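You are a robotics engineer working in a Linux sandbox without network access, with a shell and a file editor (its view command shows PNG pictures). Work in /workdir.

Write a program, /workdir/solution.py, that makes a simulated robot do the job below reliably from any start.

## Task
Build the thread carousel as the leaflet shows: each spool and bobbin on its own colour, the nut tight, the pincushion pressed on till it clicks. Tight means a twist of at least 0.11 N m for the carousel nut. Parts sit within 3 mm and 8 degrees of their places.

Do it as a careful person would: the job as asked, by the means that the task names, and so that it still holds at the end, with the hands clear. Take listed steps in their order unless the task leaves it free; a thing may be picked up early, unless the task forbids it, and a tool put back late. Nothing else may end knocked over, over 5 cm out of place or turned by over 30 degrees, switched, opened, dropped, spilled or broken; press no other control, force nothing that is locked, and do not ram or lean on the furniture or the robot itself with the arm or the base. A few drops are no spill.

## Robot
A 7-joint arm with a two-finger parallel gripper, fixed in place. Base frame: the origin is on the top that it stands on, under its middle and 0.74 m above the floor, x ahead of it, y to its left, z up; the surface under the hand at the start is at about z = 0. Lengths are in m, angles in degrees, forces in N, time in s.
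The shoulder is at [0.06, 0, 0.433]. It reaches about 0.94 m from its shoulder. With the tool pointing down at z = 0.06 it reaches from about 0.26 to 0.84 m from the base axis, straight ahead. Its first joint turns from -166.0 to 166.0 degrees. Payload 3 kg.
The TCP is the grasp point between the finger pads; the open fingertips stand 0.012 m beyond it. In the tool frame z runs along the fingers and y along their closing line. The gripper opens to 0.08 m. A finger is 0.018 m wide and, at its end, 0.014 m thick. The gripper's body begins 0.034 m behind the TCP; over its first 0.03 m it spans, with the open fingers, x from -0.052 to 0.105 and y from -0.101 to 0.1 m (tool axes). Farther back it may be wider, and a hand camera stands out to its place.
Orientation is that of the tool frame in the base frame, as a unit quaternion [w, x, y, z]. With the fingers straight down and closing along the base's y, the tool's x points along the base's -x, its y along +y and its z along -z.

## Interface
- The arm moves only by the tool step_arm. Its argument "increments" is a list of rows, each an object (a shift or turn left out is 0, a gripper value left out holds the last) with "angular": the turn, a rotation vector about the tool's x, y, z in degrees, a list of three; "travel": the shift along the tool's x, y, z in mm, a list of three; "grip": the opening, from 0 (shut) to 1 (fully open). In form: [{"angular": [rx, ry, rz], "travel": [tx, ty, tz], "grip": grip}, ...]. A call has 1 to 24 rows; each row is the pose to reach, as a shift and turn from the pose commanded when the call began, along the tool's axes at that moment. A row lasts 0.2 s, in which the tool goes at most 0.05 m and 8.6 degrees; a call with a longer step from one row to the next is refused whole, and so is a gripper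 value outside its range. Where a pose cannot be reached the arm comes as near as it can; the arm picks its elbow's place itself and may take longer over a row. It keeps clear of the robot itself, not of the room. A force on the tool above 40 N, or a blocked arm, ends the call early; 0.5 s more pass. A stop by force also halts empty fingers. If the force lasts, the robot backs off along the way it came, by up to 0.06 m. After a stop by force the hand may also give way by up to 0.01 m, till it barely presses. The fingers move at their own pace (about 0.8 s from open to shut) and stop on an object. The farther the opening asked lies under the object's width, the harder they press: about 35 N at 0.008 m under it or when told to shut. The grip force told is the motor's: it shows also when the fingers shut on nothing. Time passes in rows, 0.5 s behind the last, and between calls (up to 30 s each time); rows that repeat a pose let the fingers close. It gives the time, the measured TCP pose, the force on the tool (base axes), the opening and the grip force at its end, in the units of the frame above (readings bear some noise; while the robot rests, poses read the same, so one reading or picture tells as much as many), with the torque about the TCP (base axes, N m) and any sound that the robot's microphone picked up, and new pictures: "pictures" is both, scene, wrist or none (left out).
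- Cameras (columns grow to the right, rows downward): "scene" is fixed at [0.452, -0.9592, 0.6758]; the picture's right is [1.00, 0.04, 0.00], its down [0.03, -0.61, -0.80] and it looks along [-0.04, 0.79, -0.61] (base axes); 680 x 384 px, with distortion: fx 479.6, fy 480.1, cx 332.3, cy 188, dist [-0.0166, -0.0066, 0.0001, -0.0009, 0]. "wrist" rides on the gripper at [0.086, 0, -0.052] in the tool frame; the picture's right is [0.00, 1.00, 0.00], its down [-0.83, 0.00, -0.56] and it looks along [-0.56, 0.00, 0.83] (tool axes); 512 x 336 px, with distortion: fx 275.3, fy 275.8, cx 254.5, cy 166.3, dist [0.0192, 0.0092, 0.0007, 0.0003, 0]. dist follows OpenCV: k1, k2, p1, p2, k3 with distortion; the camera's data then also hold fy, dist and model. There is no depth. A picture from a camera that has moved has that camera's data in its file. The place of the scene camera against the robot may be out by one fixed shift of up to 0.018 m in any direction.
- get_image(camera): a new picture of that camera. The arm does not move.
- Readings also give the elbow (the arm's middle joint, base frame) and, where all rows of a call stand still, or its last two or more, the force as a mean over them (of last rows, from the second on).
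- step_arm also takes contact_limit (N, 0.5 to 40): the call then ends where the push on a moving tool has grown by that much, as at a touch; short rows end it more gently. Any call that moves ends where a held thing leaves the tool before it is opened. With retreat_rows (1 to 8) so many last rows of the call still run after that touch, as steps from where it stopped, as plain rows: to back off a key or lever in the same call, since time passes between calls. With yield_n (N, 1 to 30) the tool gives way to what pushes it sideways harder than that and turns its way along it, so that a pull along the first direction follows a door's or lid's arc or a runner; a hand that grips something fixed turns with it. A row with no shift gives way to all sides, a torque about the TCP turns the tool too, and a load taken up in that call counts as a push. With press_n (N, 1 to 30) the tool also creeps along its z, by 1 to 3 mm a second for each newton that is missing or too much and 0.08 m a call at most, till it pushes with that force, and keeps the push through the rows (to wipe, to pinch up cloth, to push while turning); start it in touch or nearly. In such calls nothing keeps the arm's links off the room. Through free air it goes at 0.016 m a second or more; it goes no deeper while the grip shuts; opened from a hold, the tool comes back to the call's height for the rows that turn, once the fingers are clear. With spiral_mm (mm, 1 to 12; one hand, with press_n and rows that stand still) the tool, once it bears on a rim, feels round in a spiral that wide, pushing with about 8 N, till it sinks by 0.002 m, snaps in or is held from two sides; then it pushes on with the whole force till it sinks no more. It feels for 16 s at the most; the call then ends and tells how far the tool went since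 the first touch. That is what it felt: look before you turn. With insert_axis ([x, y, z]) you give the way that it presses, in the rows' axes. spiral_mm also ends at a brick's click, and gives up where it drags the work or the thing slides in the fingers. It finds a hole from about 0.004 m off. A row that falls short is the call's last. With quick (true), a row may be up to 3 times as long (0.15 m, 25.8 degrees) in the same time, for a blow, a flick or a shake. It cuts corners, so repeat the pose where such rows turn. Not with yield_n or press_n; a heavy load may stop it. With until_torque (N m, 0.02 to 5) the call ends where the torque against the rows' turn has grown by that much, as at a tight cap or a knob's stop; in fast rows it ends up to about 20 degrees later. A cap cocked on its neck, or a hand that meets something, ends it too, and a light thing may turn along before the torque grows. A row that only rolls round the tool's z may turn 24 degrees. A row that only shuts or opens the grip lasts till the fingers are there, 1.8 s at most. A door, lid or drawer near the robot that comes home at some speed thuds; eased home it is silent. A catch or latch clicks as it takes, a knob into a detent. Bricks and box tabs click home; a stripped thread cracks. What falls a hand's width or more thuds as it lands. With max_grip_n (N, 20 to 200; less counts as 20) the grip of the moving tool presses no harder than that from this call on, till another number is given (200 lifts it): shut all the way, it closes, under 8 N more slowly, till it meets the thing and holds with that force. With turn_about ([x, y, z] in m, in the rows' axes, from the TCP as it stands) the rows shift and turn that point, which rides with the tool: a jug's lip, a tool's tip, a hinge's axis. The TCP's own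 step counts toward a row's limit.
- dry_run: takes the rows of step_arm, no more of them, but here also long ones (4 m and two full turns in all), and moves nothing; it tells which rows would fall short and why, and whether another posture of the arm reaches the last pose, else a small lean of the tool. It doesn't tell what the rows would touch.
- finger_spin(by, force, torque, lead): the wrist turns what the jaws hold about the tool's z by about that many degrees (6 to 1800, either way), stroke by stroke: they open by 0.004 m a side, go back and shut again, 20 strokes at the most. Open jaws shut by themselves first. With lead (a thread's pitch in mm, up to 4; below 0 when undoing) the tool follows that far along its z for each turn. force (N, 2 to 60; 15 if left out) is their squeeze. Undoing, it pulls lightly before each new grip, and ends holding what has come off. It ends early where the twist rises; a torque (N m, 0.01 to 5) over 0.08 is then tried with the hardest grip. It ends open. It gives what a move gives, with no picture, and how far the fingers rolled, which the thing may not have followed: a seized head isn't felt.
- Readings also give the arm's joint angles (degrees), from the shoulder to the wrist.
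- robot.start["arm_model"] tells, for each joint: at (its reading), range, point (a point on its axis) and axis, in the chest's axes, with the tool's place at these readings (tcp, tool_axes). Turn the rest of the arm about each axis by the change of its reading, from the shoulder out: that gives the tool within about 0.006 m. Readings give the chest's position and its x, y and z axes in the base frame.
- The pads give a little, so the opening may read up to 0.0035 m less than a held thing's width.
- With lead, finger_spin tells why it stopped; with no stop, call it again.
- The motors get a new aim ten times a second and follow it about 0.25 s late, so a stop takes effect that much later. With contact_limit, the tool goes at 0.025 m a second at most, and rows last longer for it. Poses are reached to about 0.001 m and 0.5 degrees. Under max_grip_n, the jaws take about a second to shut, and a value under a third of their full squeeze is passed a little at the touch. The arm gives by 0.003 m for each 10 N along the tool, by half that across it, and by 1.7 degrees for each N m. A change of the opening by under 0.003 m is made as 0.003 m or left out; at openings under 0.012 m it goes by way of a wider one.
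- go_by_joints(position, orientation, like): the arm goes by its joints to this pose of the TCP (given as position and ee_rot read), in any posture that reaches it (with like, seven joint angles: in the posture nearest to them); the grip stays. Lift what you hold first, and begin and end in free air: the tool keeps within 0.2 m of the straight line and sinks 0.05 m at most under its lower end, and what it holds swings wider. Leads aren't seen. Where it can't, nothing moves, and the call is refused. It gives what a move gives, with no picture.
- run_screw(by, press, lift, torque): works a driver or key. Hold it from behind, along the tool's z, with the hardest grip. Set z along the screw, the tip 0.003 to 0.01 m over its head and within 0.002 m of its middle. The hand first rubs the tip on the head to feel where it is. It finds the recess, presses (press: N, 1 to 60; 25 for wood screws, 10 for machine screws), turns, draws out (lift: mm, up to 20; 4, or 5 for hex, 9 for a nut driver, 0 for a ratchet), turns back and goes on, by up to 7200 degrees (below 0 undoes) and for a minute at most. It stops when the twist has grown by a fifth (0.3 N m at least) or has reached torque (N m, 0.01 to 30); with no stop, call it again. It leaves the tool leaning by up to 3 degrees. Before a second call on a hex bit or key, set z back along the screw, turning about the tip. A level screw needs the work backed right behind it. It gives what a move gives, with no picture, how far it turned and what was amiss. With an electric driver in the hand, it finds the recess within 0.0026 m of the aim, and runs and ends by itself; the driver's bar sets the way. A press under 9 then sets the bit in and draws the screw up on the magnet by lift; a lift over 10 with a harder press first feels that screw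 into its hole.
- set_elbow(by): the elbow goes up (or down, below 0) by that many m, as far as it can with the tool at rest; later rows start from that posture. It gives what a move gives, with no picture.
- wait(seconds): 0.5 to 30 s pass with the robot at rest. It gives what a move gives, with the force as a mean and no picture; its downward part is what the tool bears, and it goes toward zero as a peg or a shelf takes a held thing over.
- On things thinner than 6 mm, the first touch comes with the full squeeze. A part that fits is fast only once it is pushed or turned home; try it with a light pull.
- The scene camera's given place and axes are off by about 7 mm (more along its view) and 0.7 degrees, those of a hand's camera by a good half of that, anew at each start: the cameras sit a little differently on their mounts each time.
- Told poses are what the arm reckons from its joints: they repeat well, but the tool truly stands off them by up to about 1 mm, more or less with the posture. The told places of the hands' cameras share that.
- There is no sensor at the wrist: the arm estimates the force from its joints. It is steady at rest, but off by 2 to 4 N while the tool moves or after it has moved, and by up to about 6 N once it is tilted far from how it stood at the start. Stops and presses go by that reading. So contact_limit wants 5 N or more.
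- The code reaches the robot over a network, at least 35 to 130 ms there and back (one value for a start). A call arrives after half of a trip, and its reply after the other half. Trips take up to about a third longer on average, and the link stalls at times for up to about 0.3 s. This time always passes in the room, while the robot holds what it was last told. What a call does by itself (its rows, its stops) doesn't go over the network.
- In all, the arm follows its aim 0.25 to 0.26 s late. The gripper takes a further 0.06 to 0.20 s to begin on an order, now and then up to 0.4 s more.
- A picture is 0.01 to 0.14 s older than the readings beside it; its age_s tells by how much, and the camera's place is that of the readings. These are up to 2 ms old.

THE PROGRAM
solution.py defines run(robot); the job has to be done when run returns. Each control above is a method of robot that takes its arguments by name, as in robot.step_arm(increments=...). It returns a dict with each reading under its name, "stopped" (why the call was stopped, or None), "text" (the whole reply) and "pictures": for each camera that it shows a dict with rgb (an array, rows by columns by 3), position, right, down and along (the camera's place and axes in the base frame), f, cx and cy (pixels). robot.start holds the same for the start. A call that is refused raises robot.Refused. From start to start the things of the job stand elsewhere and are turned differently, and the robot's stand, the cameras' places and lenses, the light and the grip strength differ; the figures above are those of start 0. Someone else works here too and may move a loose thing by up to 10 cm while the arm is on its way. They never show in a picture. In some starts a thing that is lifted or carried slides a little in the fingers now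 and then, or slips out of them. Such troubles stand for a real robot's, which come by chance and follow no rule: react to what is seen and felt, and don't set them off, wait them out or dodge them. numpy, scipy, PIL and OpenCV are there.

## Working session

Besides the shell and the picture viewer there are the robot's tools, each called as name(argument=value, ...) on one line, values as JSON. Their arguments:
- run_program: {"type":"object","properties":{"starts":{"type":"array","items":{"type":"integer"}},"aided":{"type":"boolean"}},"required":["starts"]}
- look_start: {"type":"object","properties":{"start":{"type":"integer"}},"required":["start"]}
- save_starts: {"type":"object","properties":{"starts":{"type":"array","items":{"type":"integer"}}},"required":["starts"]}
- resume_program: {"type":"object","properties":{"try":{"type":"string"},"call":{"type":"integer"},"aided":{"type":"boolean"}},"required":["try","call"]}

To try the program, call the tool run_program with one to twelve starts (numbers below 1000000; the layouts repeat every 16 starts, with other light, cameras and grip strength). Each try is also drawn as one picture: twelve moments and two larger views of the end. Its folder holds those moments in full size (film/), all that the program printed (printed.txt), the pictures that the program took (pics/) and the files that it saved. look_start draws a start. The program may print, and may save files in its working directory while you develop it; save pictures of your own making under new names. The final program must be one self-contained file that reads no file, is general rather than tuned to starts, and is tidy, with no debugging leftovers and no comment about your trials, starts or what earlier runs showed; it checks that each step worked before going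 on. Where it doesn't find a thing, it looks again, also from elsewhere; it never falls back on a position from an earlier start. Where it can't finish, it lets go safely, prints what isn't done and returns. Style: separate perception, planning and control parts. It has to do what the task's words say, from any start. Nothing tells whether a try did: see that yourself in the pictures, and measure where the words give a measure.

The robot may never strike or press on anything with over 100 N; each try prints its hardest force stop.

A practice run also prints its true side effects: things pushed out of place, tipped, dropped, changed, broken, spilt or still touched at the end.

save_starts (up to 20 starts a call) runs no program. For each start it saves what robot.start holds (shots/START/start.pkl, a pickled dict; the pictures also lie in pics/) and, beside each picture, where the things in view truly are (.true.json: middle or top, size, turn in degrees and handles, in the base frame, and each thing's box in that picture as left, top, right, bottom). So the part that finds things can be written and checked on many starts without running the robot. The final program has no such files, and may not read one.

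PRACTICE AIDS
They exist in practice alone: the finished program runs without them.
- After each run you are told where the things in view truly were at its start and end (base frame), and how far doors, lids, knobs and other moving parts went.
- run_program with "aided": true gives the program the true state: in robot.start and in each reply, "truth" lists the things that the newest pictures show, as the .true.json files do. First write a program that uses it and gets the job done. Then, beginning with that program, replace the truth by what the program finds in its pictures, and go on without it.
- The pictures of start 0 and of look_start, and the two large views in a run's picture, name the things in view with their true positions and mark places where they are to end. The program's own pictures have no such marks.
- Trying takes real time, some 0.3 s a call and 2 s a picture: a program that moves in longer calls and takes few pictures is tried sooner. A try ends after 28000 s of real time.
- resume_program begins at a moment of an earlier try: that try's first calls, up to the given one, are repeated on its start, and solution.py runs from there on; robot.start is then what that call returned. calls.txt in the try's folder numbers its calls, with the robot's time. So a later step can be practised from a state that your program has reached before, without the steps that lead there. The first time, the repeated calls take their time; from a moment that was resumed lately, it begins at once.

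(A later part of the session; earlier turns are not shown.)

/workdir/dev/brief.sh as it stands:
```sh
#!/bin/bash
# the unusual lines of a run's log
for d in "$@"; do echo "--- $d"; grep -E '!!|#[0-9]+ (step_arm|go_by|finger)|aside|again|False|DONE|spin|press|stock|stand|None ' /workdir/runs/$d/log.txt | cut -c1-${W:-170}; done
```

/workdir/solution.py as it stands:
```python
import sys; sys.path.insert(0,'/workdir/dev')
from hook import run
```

run_program(starts=[15,11010,11055,11048,11033,11003,3012,1039,3044,11062,3052,11023])

```text
start 15: the program ran to its end; ended at 1308 s after 576 calls; force stops 0; side effects: none; picture: runs/070_start15/film.png
truly, at the start (base frame, m): carousel foot middle [0.452, 0.156, 0.085], turned 88.0 degrees; bearing ring middle [0.309, 0.2, 0.012], turned -99.0 degrees; bearing ring middle [0.553, 0.199, 0.012], turned 126.0 degrees; large tier middle [0.63, 0.318, 0.039], turned 0.0 degrees; cotton spool middle [0.267, 0.086, 0.014], turned -1.0 degrees; cotton spool middle [0.202, 0.104, 0.024], turned 92.0 degrees; cotton spool middle [0.253, 0.182, 0.029], turned 55.0 degrees; cotton spool middle [0.25, 0.248, 0.029], turned -60.0 degrees; cotton spool middle [0.217, 0.409, 0.029], turned 118.0 degrees; cotton spool middle [0.133, 0.353, 0.029], turned -73.0 degrees; small tier middle [0.355, 0.358, 0.026], turned 0.0 degrees; machine bobbin middle [0.516, 0.324, 0.014], turned 48.0 degrees; machine bobbin middle [0.804, 0.283, 0.014], turned -145.0 degrees; machine bobbin middle [0.686, 0.196, 0.014], turned -120.0 degrees; machine bobbin middle [0.743, 0.297, 0.014], turned 31.0 degrees; button dish middle [0.475, 0.373, 0.014], turned 0.0 degrees
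truly, at the end (base frame, m): large tier middle [0.452, 0.214, 0.062], turned 1.0 degrees; cotton spool middle [0.451, 0.268, 0.06], turned -125.0 degrees; cotton spool middle [0.453, 0.159, 0.06], turned 129.0 degrees; cotton spool middle [0.404, 0.185, 0.06], turned -134.0 degrees; cotton spool middle [0.499, 0.242, 0.06], turned -49.0 degrees; cotton spool middle [0.5, 0.186, 0.06], turned -82.0 degrees; small tier middle [0.452, 0.214, 0.119], turned 4.0 degrees; machine bobbin middle [0.455, 0.178, 0.115], turned -73.0 degrees; machine bobbin middle [0.449, 0.25, 0.115], turned -147.0 degrees; machine bobbin middle [0.487, 0.217, 0.115], turned 85.0 degrees; button dish middle [0.452, 0.214, 0.143], turned -99.0 degrees; carousel nut middle [0.452, 0.214, 0.166], turned -73.0 degrees; round pincushion middle [0.452, 0.214, 0.19], turned 151.0 degrees; carousel project board middle [0.46, 0.273, 0.012], turned 0.0 degrees

start 11010: the program ran to its end; ended at 1444 s after 636 calls; force stops 0; side effects: none; picture: runs/070_start11010/film.png
truly, at the start (base frame, m): carousel foot middle [0.469, -0.182, 0.085], turned -45.0 degrees; bearing ring middle [0.542, -0.333, 0.012], turned 90.0 degrees; large tier middle [0.635, -0.256, 0.039], turned -45.0 degrees; cotton spool middle [0.289, -0.236, 0.014], turned -37.0 degrees; cotton spool middle [0.407, -0.302, 0.029], turned 30.0 degrees; cotton spool middle [0.259, -0.139, 0.029], turned 113.0 degrees; cotton spool middle [0.372, -0.224, 0.029], turned 56.0 degrees; cotton spool middle [0.28, 0.048, 0.029], turned 54.0 degrees; cotton spool middle [0.369, 0.056, 0.029], turned 53.0 degrees; small tier middle [0.469, -0.033, 0.026], turned -45.0 degrees; machine bobbin middle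 [0.666, -0.122, 0.006], turned -32.0 degrees; machine bobbin middle [0.53, -0.317, 0.019], turned -153.0 degrees; machine bobbin middle [0.727, -0.357, 0.014], turned -140.0 degrees; machine bobbin middle [0.518, -0.282, 0.014], turned 132.0 degrees; button dish middle [0.564, -0.108, 0.014], turned -45.0 degrees; carousel nut middle [0.811, -0.242, 0.015], turned -47.0 degrees
truly, at the end (base frame, m): carousel foot middle [0.469, -0.182, 0.085], turned -45.0 degrees; large tier middle [0.469, -0.182, 0.063], turned -45.0 degrees; cotton spool middle [0.508, -0.143, 0.061], turned -82.0 degrees; cotton spool middle [0.43, -0.221, 0.061], turned 25.0 degrees; cotton spool middle [0.416, -0.167, 0.061], turned -62.0 degrees; cotton spool middle [0.522, -0.197, 0.061], turned -160.0 degrees; cotton spool middle [0.455, -0.129, 0.061], turned 149.0 degrees; cotton spool middle [0.482, -0.235, 0.061], turned 8.0 degrees; small tier middle [0.469, -0.182, 0.12], turned -43.0 degrees; machine bobbin middle [0.443, -0.158, 0.116], turned -95.0 degrees; machine bobbin middle [0.445, -0.208, 0.116], turned -5.0 degrees; machine bobbin middle [0.494, -0.155, 0.116], turned -5.0 degrees; machine bobbin middle [0.496, -0.206, 0.116], turned -151.0 degrees; button dish middle [0.469, -0.182, 0.144], turned -141.0 degrees; carousel nut middle [0.469, -0.182, 0.166], turned -53.0 degrees; round pincushion middle [0.469, -0.182, 0.191], turned 170.0 degrees

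start 11055: the program ran to its end; ended at 1315 s after 578 calls; force stops 0; side effects: none; picture: runs/070_start11055/film.png
truly, at the start (base frame, m): carousel foot middle [0.452, 0.156, 0.085], turned 88.0 degrees; bearing ring middle [0.309, 0.2, 0.012], turned -99.0 degrees; bearing ring middle [0.553, 0.199, 0.012], turned 126.0 degrees; large tier middle [0.63, 0.318, 0.039], turned 0.0 degrees; cotton spool middle [0.267, 0.086, 0.014], turned -1.0 degrees; cotton spool middle [0.253, 0.182, 0.029], turned 55.0 degrees; cotton spool middle [0.25, 0.248, 0.029], turned -60.0 degrees; cotton spool middle [0.217, 0.409, 0.029], turned 118.0 degrees; cotton spool middle [0.133, 0.353, 0.029], turned -73.0 degrees; small tier middle [0.355, 0.358, 0.026], turned 0.0 degrees; machine bobbin middle [0.516, 0.324, 0.014], turned 48.0 degrees; machine bobbin middle [0.804, 0.283, 0.014], turned -145.0 degrees; machine bobbin middle [0.686, 0.196, 0.014], turned -120.0 degrees; machine bobbin middle [0.743, 0.297, 0.014], turned 31.0 degrees; button dish middle [0.475, 0.373, 0.014], turned 0.0 degrees; carousel nut middle [0.502, 0.436, 0.016], turned -17.0 degrees
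truly, at the end (base frame, m): carousel foot middle [0.43, 0.254, 0.085], turned -80.0 degrees; large tier middle [0.43, 0.254, 0.062], turned -1.0 degrees; cotton spool middle [0.431, 0.308, 0.06], turned -26.0 degrees; cotton spool middle [0.429, 0.199, 0.06], turned -117.0 degrees; cotton spool middle [0.382, 0.227, 0.06], turned -116.0 degrees; cotton spool middle [0.478, 0.281, 0.06], turned -49.0 degrees; cotton spool middle [0.382, 0.283, 0.06], turned 40.0 degrees; cotton spool middle [0.477, 0.226, 0.06], turned 26.0 degrees; small tier middle [0.43, 0.254, 0.119], turned -4.0 degrees; machine bobbin middle [0.395, 0.257, 0.115], turned -165.0 degrees; machine bobbin middle [0.428, 0.219, 0.115], turned -68.0 degrees; machine bobbin middle [0.433, 0.29, 0.115], turned -104.0 degrees; machine bobbin middle [0.466, 0.251, 0.115], turned 136.0 degrees; button dish middle [0.43, 0.254, 0.143], turned 159.0 degrees; carousel nut middle [0.43, 0.254, 0.166], turned -76.0 degrees; round pincushion middle [0.43, 0.254, 0.19], turned 160.0 degrees

start 11048: the program ran to its end; ended at 1373 s after 615 calls; force stops 0; side effects: none; picture: runs/070_start11048/film.png
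truly, at the start (base frame, m): carousel foot middle [0.525, 0.252, 0.085], turned -1.0 degrees; bearing ring middle [0.243, 0.185, 0.012], turned 5.0 degrees; bearing ring middle [0.515, 0.132, 0.012], turned 136.0 degrees; large tier middle [0.696, 0.315, 0.039], turned -1.0 degrees; cotton spool middle [0.585, 0.082, 0.014], turned -6.0 degrees; cotton spool middle [0.289, 0.099, 0.014], turned 179.0 degrees; cotton spool middle [0.328, 0.235, 0.029], turned -102.0 degrees; cotton spool middle [0.417, 0.226, 0.029], turned -179.0 degrees; cotton spool middle [0.328, 0.35, 0.029], turned 149.0 degrees; cotton spool middle [0.23, 0.312, 0.029], turned -74.0 degrees; small tier middle [0.422, 0.359, 0.026], turned -1.0 degrees; machine bobbin middle [0.824, 0.196, 0.014], turned 179.0 degrees; machine bobbin middle [0.652, 0.204, 0.014], turned -151.0 degrees; machine bobbin middle [0.885, 0.157, 0.006], turned 16.0 degrees; machine bobbin middle [0.702, 0.11, 0.01], turned -157.0 degrees; button dish middle [0.525, 0.401, 0.014], turned -73.0 degrees
truly, at the end (base frame, m): carousel foot middle [0.526, 0.252, 0.085], turned -1.0 degrees; large tier middle [0.526, 0.253, 0.063], turned 0.0 degrees; cotton spool middle [0.526, 0.307, 0.061], turned 45.0 degrees; cotton spool middle [0.526, 0.198, 0.061], turned -124.0 degrees; cotton spool middle [0.478, 0.225, 0.061], turned 7.0 degrees; cotton spool middle [0.573, 0.28, 0.061], turned 21.0 degrees; cotton spool middle [0.478, 0.28, 0.061], turned 169.0 degrees; cotton spool middle [0.573, 0.225, 0.061], turned 115.0 degrees; small tier middle [0.526, 0.252, 0.12], turned -1.0 degrees; machine bobbin middle [0.49, 0.253, 0.116], turned 119.0 degrees; machine bobbin middle [0.525, 0.217, 0.116], turned -140.0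 degrees; machine bobbin middle [0.527, 0.289, 0.116], turned -74.0 degrees; machine bobbin middle [0.562, 0.252, 0.116], turned -154.0 degrees; button dish middle [0.526, 0.252, 0.144], turned 76.0 degrees; carousel nut middle [0.526, 0.252, 0.166], turned 75.0 degrees; round pincushion middle [0.526, 0.252, 0.191], turned 132.0 degrees

start 11033: the program ran to its end; ended at 1242 s after 571 calls; force stops 0; side effects: none; picture: runs/070_start11033/film.png
truly, at the start (base frame, m): carousel foot middle [0.482, 0.11, 0.085], turned 2.0 degrees; bearing ring middle [0.535, -0.017, 0.012], turned -23.0 degrees; bearing ring middle [0.349, 0.1, 0.012], turned 62.0 degrees; large tier middle [0.65, 0.181, 0.039], turned 2.0 degrees; cotton spool middle [0.575, 0.037, 0.029], turned 84.0 degrees; cotton spool middle [0.283, 0.244, 0.029], turned -75.0 degrees; cotton spool middle [0.211, 0.232, 0.029], turned 53.0 degrees; small tier middle [0.374, 0.211, 0.026], turned 2.0 degrees; machine bobbin middle [0.834, 0.24, 0.011], turned 102.0 degrees; machine bobbin middle [0.488, -0.032, 0.006], turned 96.0 degrees; machine bobbin middle [0.724, 0.059, 0.014], turned -154.0 degrees; machine bobbin middle [0.614, -0.032, 0.01], turned -176.0 degrees; button dish middle [0.483, 0.252, 0.014], turned -13.0 degrees; carousel nut middle [0.815, 0.102, 0.023], turned -158.0 degrees; round pincushion middle [0.78, 0.195, 0.028], turned 2.0 degrees; carousel project board middle [0.482, 0.13, 0.013], turned 2.0 degrees
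truly, at the end (base frame, m): large tier middle [0.483, 0.11, 0.063], turned 1.0 degrees; cotton spool middle [0.482, 0.165, 0.061], turned -155.0 degrees; cotton spool middle [0.484, 0.055, 0.061], turned 19.0 degrees; cotton spool middle [0.435, 0.081, 0.061], turned 57.0 degrees; cotton spool middle [0.529, 0.139, 0.061], turned 117.0 degrees; cotton spool middle [0.531, 0.083, 0.061], turned 13.0 degrees; small tier middle [0.482, 0.11, 0.12], turned 3.0 degrees; machine bobbin middle [0.484, 0.074, 0.116], turned 79.0 degrees; machine bobbin middle [0.48, 0.146, 0.116], turned -128.0 degrees; machine bobbin middle [0.518, 0.112, 0.116], turned -158.0 degrees; button dish middle [0.482, 0.11, 0.144], turned 89.0 degrees; round pincushion middle [0.482, 0.11, 0.191], turned -25.0 degrees; carousel project board middle [0.482, 0.13, 0.013], turned 2.0 degrees; leaflet middle [0.454, 0.429, 0.133], turned 2.0 degrees

start 11003: the program ran to its end; ended at 1358 s after 596 calls; force stops 0; side effects: none; picture: runs/070_start11003/film.png
truly, at the start (base frame, m): carousel foot middle [0.1, 0.309, 0.083], turned -83.0 degrees; bearing ring middle [0.244, 0.352, 0.012], turned -117.0 degrees; bearing ring middle [0.238, 0.503, 0.012], turned 175.0 degrees; large tier middle [0.318, 0.17, 0.039], turned -90.0 degrees; cotton spool middle [0.197, 0.559, 0.029], turned -134.0 degrees; cotton spool middle [0.258, 0.453, 0.029], turned 167.0 degrees; cotton spool middle [0.109, 0.441, 0.021], turned -107.0 degrees; cotton spool middle [0.09, 0.513, 0.014], turned -83.0 degrees; cotton spool middle [0.388, 0.641, 0.029], turned 16.0 degrees; cotton spool middle [0.305, 0.64, 0.029], turned 176.0 degrees; small tier middle [0.358, 0.445,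 0.026], turned -90.0 degrees; machine bobbin middle [0.433, 0.166, 0.01], turned 62.0 degrees; machine bobbin middle [0.44, 0.059, 0.01], turned 96.0 degrees; machine bobbin middle [0.234, 0.068, 0.014], turned 96.0 degrees; machine bobbin middle [0.259, 0.315, 0.014], turned -82.0 degrees; button dish middle [0.373, 0.325, 0.014], turned -90.0 degrees
truly, at the end (base frame, m): carousel foot middle [0.195, 0.383, 0.085], turned -162.0 degrees; large tier middle [0.195, 0.383, 0.062], turned -91.0 degrees; cotton spool middle [0.25, 0.382, 0.06], turned -105.0 degrees; cotton spool middle [0.139, 0.384, 0.06], turned 86.0 degrees; cotton spool middle [0.168, 0.431, 0.06], turned 4.0 degrees; cotton spool middle [0.221, 0.335, 0.06], turned -15.0 degrees; cotton spool middle [0.223, 0.43, 0.06], turned -46.0 degrees; cotton spool middle [0.166, 0.336, 0.06], turned -75.0 degrees; small tier middle [0.195, 0.383, 0.119], turned -92.0 degrees; machine bobbin middle [0.196, 0.42, 0.115], turned -32.0 degrees; machine bobbin middle [0.159, 0.385, 0.115], turned 119.0 degrees; machine bobbin middle [0.231, 0.382, 0.115], turned 84.0 degrees; machine bobbin middle [0.194, 0.348, 0.115], turned -107.0 degrees; button dish middle [0.195, 0.383, 0.143], turned 39.0 degrees; carousel nut middle [0.195, 0.383, 0.166], turned -91.0 degrees; round pincushion middle [0.195, 0.383, 0.19], turned -133.0 degrees

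start 3012: the program ran to its end; ended at 1252 s after 546 calls; force stops 0; side effects: none; picture: runs/070_start3012/film.png
truly, at the start (base frame, m): carousel foot middle [0.434, -0.284, 0.085], turned -46.0 degrees; bearing ring middle [0.193, -0.107, 0.012], turned -69.0 degrees; bearing ring middle [0.202, -0.238, 0.01], turned 134.0 degrees; large tier middle [0.598, -0.362, 0.039], turned -46.0 degrees; cotton spool middle [0.405, -0.407, 0.029], turned -22.0 degrees; cotton spool middle [0.364, -0.352, 0.029], turned -23.0 degrees; cotton spool middle [0.149, -0.173, 0.029], turned -103.0 degrees; cotton spool middle [0.265, -0.186, 0.029], turned 34.0 degrees; cotton spool middle [0.357, 0.019, 0.029], turned 133.0 degrees; cotton spool middle [0.418, -0.038, 0.029], turned -136.0 degrees; small tier middle [0.437, -0.135, 0.026], turned -46.0 degrees; machine bobbin middle [0.557, -0.466, 0.014], turned -50.0 degrees; machine bobbin middle [0.353, -0.2, 0.014], turned -152.0 degrees; machine bobbin middle [0.324, -0.377, 0.006], turned -92.0 degrees; machine bobbin middle [0.62, -0.605, 0.006], turned 138.0 degrees; button dish middle [0.284, -0.325, 0.012], turned 152.0 degrees
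truly, at the end (base frame, m): carousel foot middle [0.433, -0.284, 0.085], turned -48.0 degrees; large tier middle [0.433, -0.284, 0.063], turned -48.0 degrees; cotton spool middle [0.474, -0.248, 0.061], turned -61.0 degrees; cotton spool middle [0.392, -0.32, 0.061], turned -171.0 degrees; cotton spool middle [0.381, -0.266, 0.061], turned -171.0 degrees; cotton spool middle [0.485, -0.302, 0.061], turned 105.0 degrees; cotton spool middle [0.422, -0.23, 0.061], turned -95.0 degrees; cotton spool middle [0.445, -0.338, 0.061], turned 177.0 degrees; small tier middle [0.433, -0.284, 0.12], turned -49.0 degrees; machine bobbin middle [0.41, -0.256, 0.116], turned -180.0 degrees; machine bobbin middle [0.406, -0.307, 0.116], turned -51.0 degrees; machine bobbin middle [0.461, -0.26, 0.116], turned 79.0 degrees; machine bobbin middle [0.457, -0.311, 0.116], turned -42.0 degrees; button dish middle [0.433, -0.284, 0.144], turned 67.0 degrees; carousel nut middle [0.433, -0.284, 0.166], turned 101.0 degrees; round pincushion middle [0.433, -0.284, 0.191], turned 136.0 degrees

start 1039: the program ran to its end; ended at 1789 s after 909 calls; force stops 0; side effects: none; picture: runs/070_start1039/film.png
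truly, at the start (base frame, m): carousel foot middle [0.452, 0.156, 0.085], turned 88.0 degrees; bearing ring middle [0.309, 0.2, 0.012], turned -99.0 degrees; bearing ring middle [0.553, 0.199, 0.012], turned 126.0 degrees; large tier middle [0.63, 0.318, 0.039], turned 0.0 degrees; cotton spool middle [0.267, 0.086, 0.014], turned -1.0 degrees; cotton spool middle [0.202, 0.104, 0.024], turned 92.0 degrees; cotton spool middle [0.253, 0.182, 0.029], turned 55.0 degrees; cotton spool middle [0.25, 0.248, 0.029], turned -60.0 degrees; cotton spool middle [0.217, 0.409, 0.029], turned 118.0 degrees; cotton spool middle [0.133, 0.353, 0.029], turned -73.0 degrees; small tier middle [0.355, 0.358, 0.026], turned 0.0 degrees; machine bobbin middle [0.516, 0.324, 0.014], turned 48.0 degrees; machine bobbin middle [0.804, 0.283, 0.014], turned -145.0 degrees; machine bobbin middle [0.686, 0.196, 0.014], turned -120.0 degrees; machine bobbin middle [0.743, 0.297, 0.014], turned 31.0 degrees; button dish middle [0.475, 0.373, 0.014], turned 0.0 degrees
truly, at the end (base frame, m): carousel foot middle [0.461, 0.194, 0.085], turned -51.0 degrees; bearing ring middle [0.553, 0.199, 0.011], turned 126.0 degrees; large tier middle [0.461, 0.194, 0.062], turned 1.0 degrees; cotton spool middle [0.267, 0.086, 0.014], turned -1.0 degrees; cotton spool middle [0.136, 0.08, 0.021], turned 64.0 degrees; cotton spool middle [0.253, 0.182, 0.028], turned 55.0 degrees; cotton spool middle [0.25, 0.248, 0.028], turned -60.0 degrees; cotton spool middle [0.217, 0.409, 0.028], turned 118.0 degrees; cotton spool middle [0.133, 0.353, 0.028], turned -73.0 degrees; small tier middle [0.355, 0.358, 0.025], turned 0.0 degrees; machine bobbin middle [0.516, 0.324, 0.013], turned 48.0 degrees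; machine bobbin middle [0.804, 0.283, 0.013], turned -145.0 degrees; machine bobbin middle [0.686, 0.196, 0.013], turned -120.0 degrees; machine bobbin middle [0.743, 0.297, 0.013], turned 31.0 degrees; button dish middle [0.475, 0.373, 0.013], turned 0.0 degrees; carousel nut middle [0.503, 0.435, 0.016], turned -17.0 degrees

start 3044: the program ran to its end; ended at 1207 s after 534 calls; force stops 0; side effects: none; picture: runs/070_start3044/film.png
truly, at the start (base frame, m): carousel foot middle [0.434, -0.284, 0.085], turned -46.0 degrees; bearing ring middle [0.193, -0.107, 0.012], turned -69.0 degrees; bearing ring middle [0.202, -0.238, 0.01], turned 134.0 degrees; large tier middle [0.598, -0.362, 0.039], turned -46.0 degrees; cotton spool middle [0.405, -0.407, 0.029], turned -22.0 degrees; cotton spool middle [0.364, -0.352, 0.029], turned -23.0 degrees; cotton spool middle [0.149, -0.173, 0.029], turned -103.0 degrees; cotton spool middle [0.265, -0.186, 0.029], turned 34.0 degrees; cotton spool middle [0.357, 0.019, 0.029], turned 133.0 degrees; cotton spool middle [0.418, -0.038, 0.029], turned -136.0 degrees; small tier middle [0.437, -0.135, 0.026], turned -46.0 degrees; machine bobbin middle [0.557, -0.466, 0.014], turned -50.0 degrees; machine bobbin middle [0.353, -0.2, 0.014], turned -152.0 degrees; machine bobbin middle [0.324, -0.377, 0.006], turned -92.0 degrees; machine bobbin middle [0.62, -0.605, 0.006], turned 138.0 degrees; button dish middle [0.284, -0.325, 0.012], turned 152.0 degrees
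truly, at the end (base frame, m): carousel foot middle [0.434, -0.284, 0.085], turned -46.0 degrees; large tier middle [0.434, -0.284, 0.063], turned -48.0 degrees; cotton spool middle [0.474, -0.248, 0.061], turned -60.0 degrees; cotton spool middle [0.393, -0.321, 0.061], turned 170.0 degrees; cotton spool middle [0.381, -0.267, 0.061], turned -163.0 degrees; cotton spool middle [0.486, -0.301, 0.061], turned 96.0 degrees; cotton spool middle [0.422, -0.231, 0.061], turned -83.0 degrees; cotton spool middle [0.445, -0.338, 0.061], turned 107.0 degrees; small tier middle [0.434, -0.284, 0.12], turned -50.0 degrees; machine bobbin middle [0.411, -0.256, 0.116], turned 20.0 degrees; machine bobbin middle [0.406, -0.307, 0.116], turned -91.0 degrees; machine bobbin middle [0.461, -0.261, 0.116], turned 98.0 degrees; machine bobbin middle [0.457, -0.311, 0.116], turned -33.0 degrees; button dish middle [0.434, -0.284, 0.144], turned 70.0 degrees; carousel nut middle [0.434, -0.284, 0.166], turned -137.0 degrees; round pincushion middle [0.434, -0.284, 0.191], turned 5.0 degrees

start 11062: the program ran to its end; ended at 1256 s after 560 calls; force stops 0; side effects: none; picture: runs/070_start11062/film.png
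truly, at the start (base frame, m): carousel foot middle [0.46, 0.253, 0.085], turned 0.0 degrees; bearing ring middle [0.255, 0.115, 0.009], turned 72.0 degrees; bearing ring middle [0.34, 0.218, 0.012], turned 0.0 degrees; large tier middle [0.63, 0.318, 0.039], turned 0.0 degrees; cotton spool middle [0.369, 0.084, 0.014], turned -3.0 degrees; cotton spool middle [0.243, 0.247, 0.029], turned -96.0 degrees; cotton spool middle [0.276, 0.199, 0.029], turned -91.0 degrees; cotton spool middle [0.181, 0.22, 0.029], turned 29.0 degrees; cotton spool middle [0.127, 0.328, 0.029], turned -90.0 degrees; cotton spool middle [0.242, 0.346, 0.029], turned 177.0 degrees; small tier middle [0.355, 0.358, 0.026], turned 0.0 degrees; machine bobbin middle [0.734, 0.208, 0.014], turned 93.0 degrees; machine bobbin middle [0.8, 0.168, 0.014], turned 6.0 degrees; machine bobbin middle [0.482, 0.134, 0.014], turned 23.0 degrees; machine bobbin middle [0.827, 0.308, 0.01], turned 85.0 degrees; button dish middle [0.475, 0.373, 0.014], turned 0.0 degrees
truly, at the end (base frame, m): carousel foot middle [0.46, 0.253, 0.085], turned 0.0 degrees; large tier middle [0.46, 0.253, 0.063], turned 0.0 degrees; cotton spool middle [0.46, 0.307, 0.061], turned 90.0 degrees; cotton spool middle [0.46, 0.197, 0.061], turned 143.0 degrees; cotton spool middle [0.412, 0.225, 0.061], turned 70.0 degrees; cotton spool middle [0.507, 0.28, 0.061], turned 57.0 degrees; cotton spool middle [0.413, 0.28, 0.061], turned 180.0 degrees; cotton spool middle [0.507, 0.226, 0.061], turned -163.0 degrees; small tier middle [0.46, 0.253, 0.12], turned 1.0 degrees; machine bobbin middle [0.424, 0.253, 0.116], turned 13.0 degrees; machine bobbin middle [0.46, 0.218, 0.116], turned 98.0 degrees; machine bobbin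 middle [0.459, 0.29, 0.116], turned -167.0 degrees; machine bobbin middle [0.496, 0.254, 0.116], turned -39.0 degrees; button dish middle [0.46, 0.253, 0.144], turned -80.0 degrees; carousel nut middle [0.46, 0.253, 0.166], turned -97.0 degrees; round pincushion middle [0.46, 0.253, 0.191], turned 16.0 degrees

start 3052: the program ran to its end; ended at 1306 s after 573 calls; force stops 0; side effects: none; picture: runs/070_start3052/film.png
truly, at the start (base frame, m): carousel foot middle [0.455, 0.181, 0.085], turned 22.0 degrees; bearing ring middle [0.279, 0.108, 0.008], turned 172.0 degrees; bearing ring middle [0.332, 0.253, 0.012], turned 101.0 degrees; large tier middle [0.63, 0.318, 0.039], turned 0.0 degrees; cotton spool middle [0.323, 0.166, 0.029], turned 24.0 degrees; cotton spool middle [0.165, 0.195, 0.029], turned 69.0 degrees; cotton spool middle [0.251, 0.227, 0.029], turned -133.0 degrees; cotton spool middle [0.214, 0.084, 0.014], turned 170.0 degrees; cotton spool middle [0.227, 0.282, 0.029], turned 81.0 degrees; cotton spool middle [0.273, 0.405, 0.029], turned -177.0 degrees; small tier middle [0.366, 0.39, 0.026], turned -91.0 degrees; machine bobbin middle [0.734, 0.32, 0.014], turned 130.0 degrees; machine bobbin middle [0.79, 0.408, 0.014], turned 141.0 degrees; machine bobbin middle [0.819, 0.153, 0.01], turned -146.0 degrees; machine bobbin middle [0.73, 0.273, 0.014], turned -171.0 degrees; button dish middle [0.475, 0.373, 0.014], turned 0.0 degrees
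truly, at the end (base frame, m): carousel foot middle [0.455, 0.181, 0.085], turned 22.0 degrees; large tier middle [0.455, 0.181, 0.063], turned -2.0 degrees; cotton spool middle [0.458, 0.235, 0.061], turned 111.0 degrees; cotton spool middle [0.453, 0.125, 0.061], turned 37.0 degrees; cotton spool middle [0.407, 0.155, 0.061], turned 6.0 degrees; cotton spool middle [0.504, 0.207, 0.061], turned -168.0 degrees; cotton spool middle [0.409, 0.209, 0.061], turned -11.0 degrees; cotton spool middle [0.502, 0.152, 0.061], turned 140.0 degrees; small tier middle [0.455, 0.181, 0.12], turned -2.0 degrees; machine bobbin middle [0.419, 0.183, 0.116], turned -11.0 degrees; machine bobbin middle [0.454, 0.146, 0.116], turned -121.0 degrees; machine bobbin middle [0.457, 0.218, 0.116], turned 91.0 degrees; machine bobbin middle [0.492, 0.18, 0.116], turned -103.0 degrees; button dish middle [0.456, 0.181, 0.144], turned -132.0 degrees; carousel nut middle [0.455, 0.181, 0.166], turned -7.0 degrees; round pincushion middle [0.455, 0.181, 0.191], turned -79.0 degrees

start 11023: the program ran to its end; ended at 1316 s after 588 calls; force stops 0; side effects: none; picture: runs/070_start11023/film.png
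truly, at the start (base frame, m): carousel foot middle [0.452, 0.156, 0.085], turned 88.0 degrees; bearing ring middle [0.309, 0.2, 0.012], turned -99.0 degrees; bearing ring middle [0.553, 0.199, 0.012], turned 126.0 degrees; large tier middle [0.63, 0.318, 0.039], turned 0.0 degrees; cotton spool middle [0.267, 0.086, 0.014], turned -1.0 degrees; cotton spool middle [0.202, 0.104, 0.024], turned 92.0 degrees; cotton spool middle [0.253, 0.182, 0.029], turned 55.0 degrees; cotton spool middle [0.25, 0.248, 0.029], turned -60.0 degrees; cotton spool middle [0.217, 0.409, 0.029], turned 118.0 degrees; cotton spool middle [0.133, 0.353, 0.029], turned -73.0 degrees; small tier middle [0.355, 0.358, 0.026], turned 0.0 degrees; machine bobbin middle [0.516, 0.324, 0.014], turned 48.0 degrees; machine bobbin middle [0.804, 0.283, 0.014], turned -145.0 degrees; machine bobbin middle [0.686, 0.196, 0.014], turned -120.0 degrees; machine bobbin middle [0.743, 0.297, 0.014], turned 31.0 degrees; button dish middle [0.475, 0.373, 0.014], turned 0.0 degrees
truly, at the end (base frame, m): carousel foot middle [0.43, 0.254, 0.085], turned 76.0 degrees; large tier middle [0.43, 0.254, 0.062], turned 0.0 degrees; cotton spool middle [0.43, 0.31, 0.06], turned -35.0 degrees; cotton spool middle [0.43, 0.2, 0.06], turned 34.0 degrees; cotton spool middle [0.383, 0.226, 0.06], turned -145.0 degrees; cotton spool middle [0.478, 0.282, 0.06], turned -47.0 degrees; cotton spool middle [0.382, 0.282, 0.06], turned -162.0 degrees; cotton spool middle [0.478, 0.227, 0.06], turned 177.0 degrees; small tier middle [0.43, 0.254, 0.119], turned 2.0 degrees; machine bobbin middle [0.395, 0.252, 0.115], turned -159.0 degrees; machine bobbin middle [0.432, 0.218, 0.115], turned -64.0 degrees; machine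 bobbin middle [0.43, 0.29, 0.115], turned 36.0 degrees; machine bobbin middle [0.467, 0.255, 0.115], turned -87.0 degrees; button dish middle [0.43, 0.254, 0.143], turned 164.0 degrees; carousel nut middle [0.43, 0.254, 0.166], turned -67.0 degrees; round pincushion middle [0.43, 0.254, 0.19], turned 160.0 degrees
```

```bash
cd /workdir; cp dev/core.py solution.py; rm -rf src_2200; cp -r src src_2200; sed -n '/== red spool/,$p' runs/070_start1039/log.txt | cut -c1-190 | head -90; grep -n "red spool" runs/070_start1039/log.txt | head -8 | cut -c1-170
```

```text
 839 == red spool #516
 844  find again red spool #522
 849  found again red spool [134.4  79.1  21. ]
 858  find again red spool #533
 865  found again red spool [136.3  80.3  21. ]
 871  find again red spool #543
 877  found again red spool [135.9  80.2  21. ]
 877 !! red spool: the red spool cannot be made out
 877 == red spool #547
 884  find again red spool #553
 892  found again red spool [134.7  79.7  21. ]
 902  find again red spool #564
 910  found again red spool [135.6  79.8  21. ]
 923  find again red spool #575
 930  found again red spool [134.9  79.1  21. ]
 930 !! red spool: the red spool cannot be made out
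 930 == red spool #579
 935  find again red spool #586
 940  found again red spool [135.8  79.8  21. ]
 947  find again red spool #597
 953  found again red spool [135.2  79.5  21. ]
 959  find again red spool #608
 967  found again red spool [135.2  79.4  21. ]
 967 !! red spool: the red spool cannot be made out
 967 == red spool #613
 973  find again red spool #620
 980  found again red spool [135.9  80.1  21. ]
 984  find again red spool #631
 991  found again red spool [136.3  79.6  21. ]
 996  find again red spool #641
1001  found again red spool [135.4  79.3  21. ]
1001 !! red spool: the red spool cannot be made out
1001 == red spool #645
1006  find again red spool #651
1012  found again red spool [135.2  79.8  21. ]
1017  find again red spool #662
1022  found again red spool [136.  80.  21.]
1027  find again red spool #673
1033  found again red spool [135.8  79.7  21. ]
1033 !! red spool: the red spool cannot be made out
1033 == red spool #677
1038  find again red spool #683
1042  found again red spool [136.2  80.2  21. ]
1046  find again red spool #692
1052  found again red spool [134.9  79.6  21. ]
1058  find again red spool #703
1063  found again red spool [136.   80.1  21. ]
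1063 !! red spool: the red spool cannot be made out
1063 == red spool #708
1068  find again red spool #714
1074  found again red spool [134.6  79.6  21. ]
1079  find again red spool #725
1083  found again red spool [135.9  79.9  21. ]
1087  find again red spool #736
1092  found again red spool [134.8  79.4  21. ]
1092 !! red spool: the red spool cannot be made out
1092 == red spool #740
1097  find again red spool #747
1102  found again red spool [136.4  79.7  21. ]
1106  find again red spool #758
1110  found again red spool [135.3  79.7  21. ]
1114  find again red spool #769
1119  found again red spool [135.9  80.1  21. ]
1119 !! red spool: the red spool cannot be made out
1119 == red spool #774
1123  find again red spool #780
1127  found again red spool [135.1  79.8  21. ]
1132  find again red spool #791
1136  found again red spool [136.3  80.6  21. ]
1141  find again red spool #801
1145  found again red spool [135.8  80.1  21. ]
1145 !! red spool: the red spool cannot be made out
1145 == red spool #805
1149  find again red spool #811
1154  found again red spool [134.8  79.5  21. ]
1159  find again red spool #822
1163  found again red spool [135.6  79.4  21. ]
1167  find again red spool #833
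1171  found again red spool [135.4  79.7  21. ]
1171 !! red spool: the red spool cannot be made out
1171 == red spool #837
1176  find again red spool #844
1181  found again red spool [134.8  79.2  21. ]
1186  find again red spool #856
1190  found again red spool [135.4  79.8  21. ]
1196  find again red spool #868
1201  found again red spool [135.1  79.9  21. ]
1201 !! red spool: the red spool cannot be made out
1201 == red spool #873
1205  find again red spool #880
11: 213 == aside red spool #53
12: 220  inspect red spool [202.6 104.1  24.7] tilt 16 err -
15: 250 !! red spool: the red spool has moved
16: 250 == aside red spool #64
17: 267  find again red spool #75
18: 276  found again red spool [136.2  80.4  21. ]
19: 283  find again red spool #84
20: 294  found again red spool [135.8  80.   21. ]
```

```bash
cd /workdir && W=150 dev/brief.sh $(ls runs | grep ^070 | grep -v 1039) | grep -vE ' spin | press|finger_spin|stock|stand|heard: (snap|thud)|confirm None|== aside|held thing left|found again' | uniq
```

```text
--- 070_start11003
 379 !! large tier: the large tier slipped out of the fingers
1463 DONE #596 t 1358.0
--- 070_start11010
 471  find again yellow bobbin #120
1599 DONE #635 t 1444.3
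--- 070_start11023
 365 !! large tier: the large tier has moved
1482 DONE #588 t 1315.7
--- 070_start11033
 274 !! blue bobbin: the blue bobbin has moved
1437 DONE #571 t 1241.5
--- 070_start11048
 410  find again red bobbin #111
 430 !! large tier: the large tier slipped out of the fingers
 761 !! second ring: the second ring slipped out of the fingers
1125 !! nut: the nut has moved
1561 DONE #615 t 1372.9
--- 070_start11055
 606 !! blue spool: the blue spool slipped out of the fingers
1479 DONE #578 t 1314.7
--- 070_start11062
1469 DONE #560 t 1255.6
--- 070_start15
 547 !! green spool: the green spool has moved
1471 DONE #576 t 1307.7
--- 070_start3012
 235 !! first ring: the hand met something on its way to the first ring
 482  find again green bobbin #192
1360 DONE #546 t 1252.1
--- 070_start3044
 483  find again green bobbin #180
1392 DONE #534 t 1206.5
--- 070_start3052
 808  find again blue bobbin #356
1427 DONE #573 t 1306.3
```

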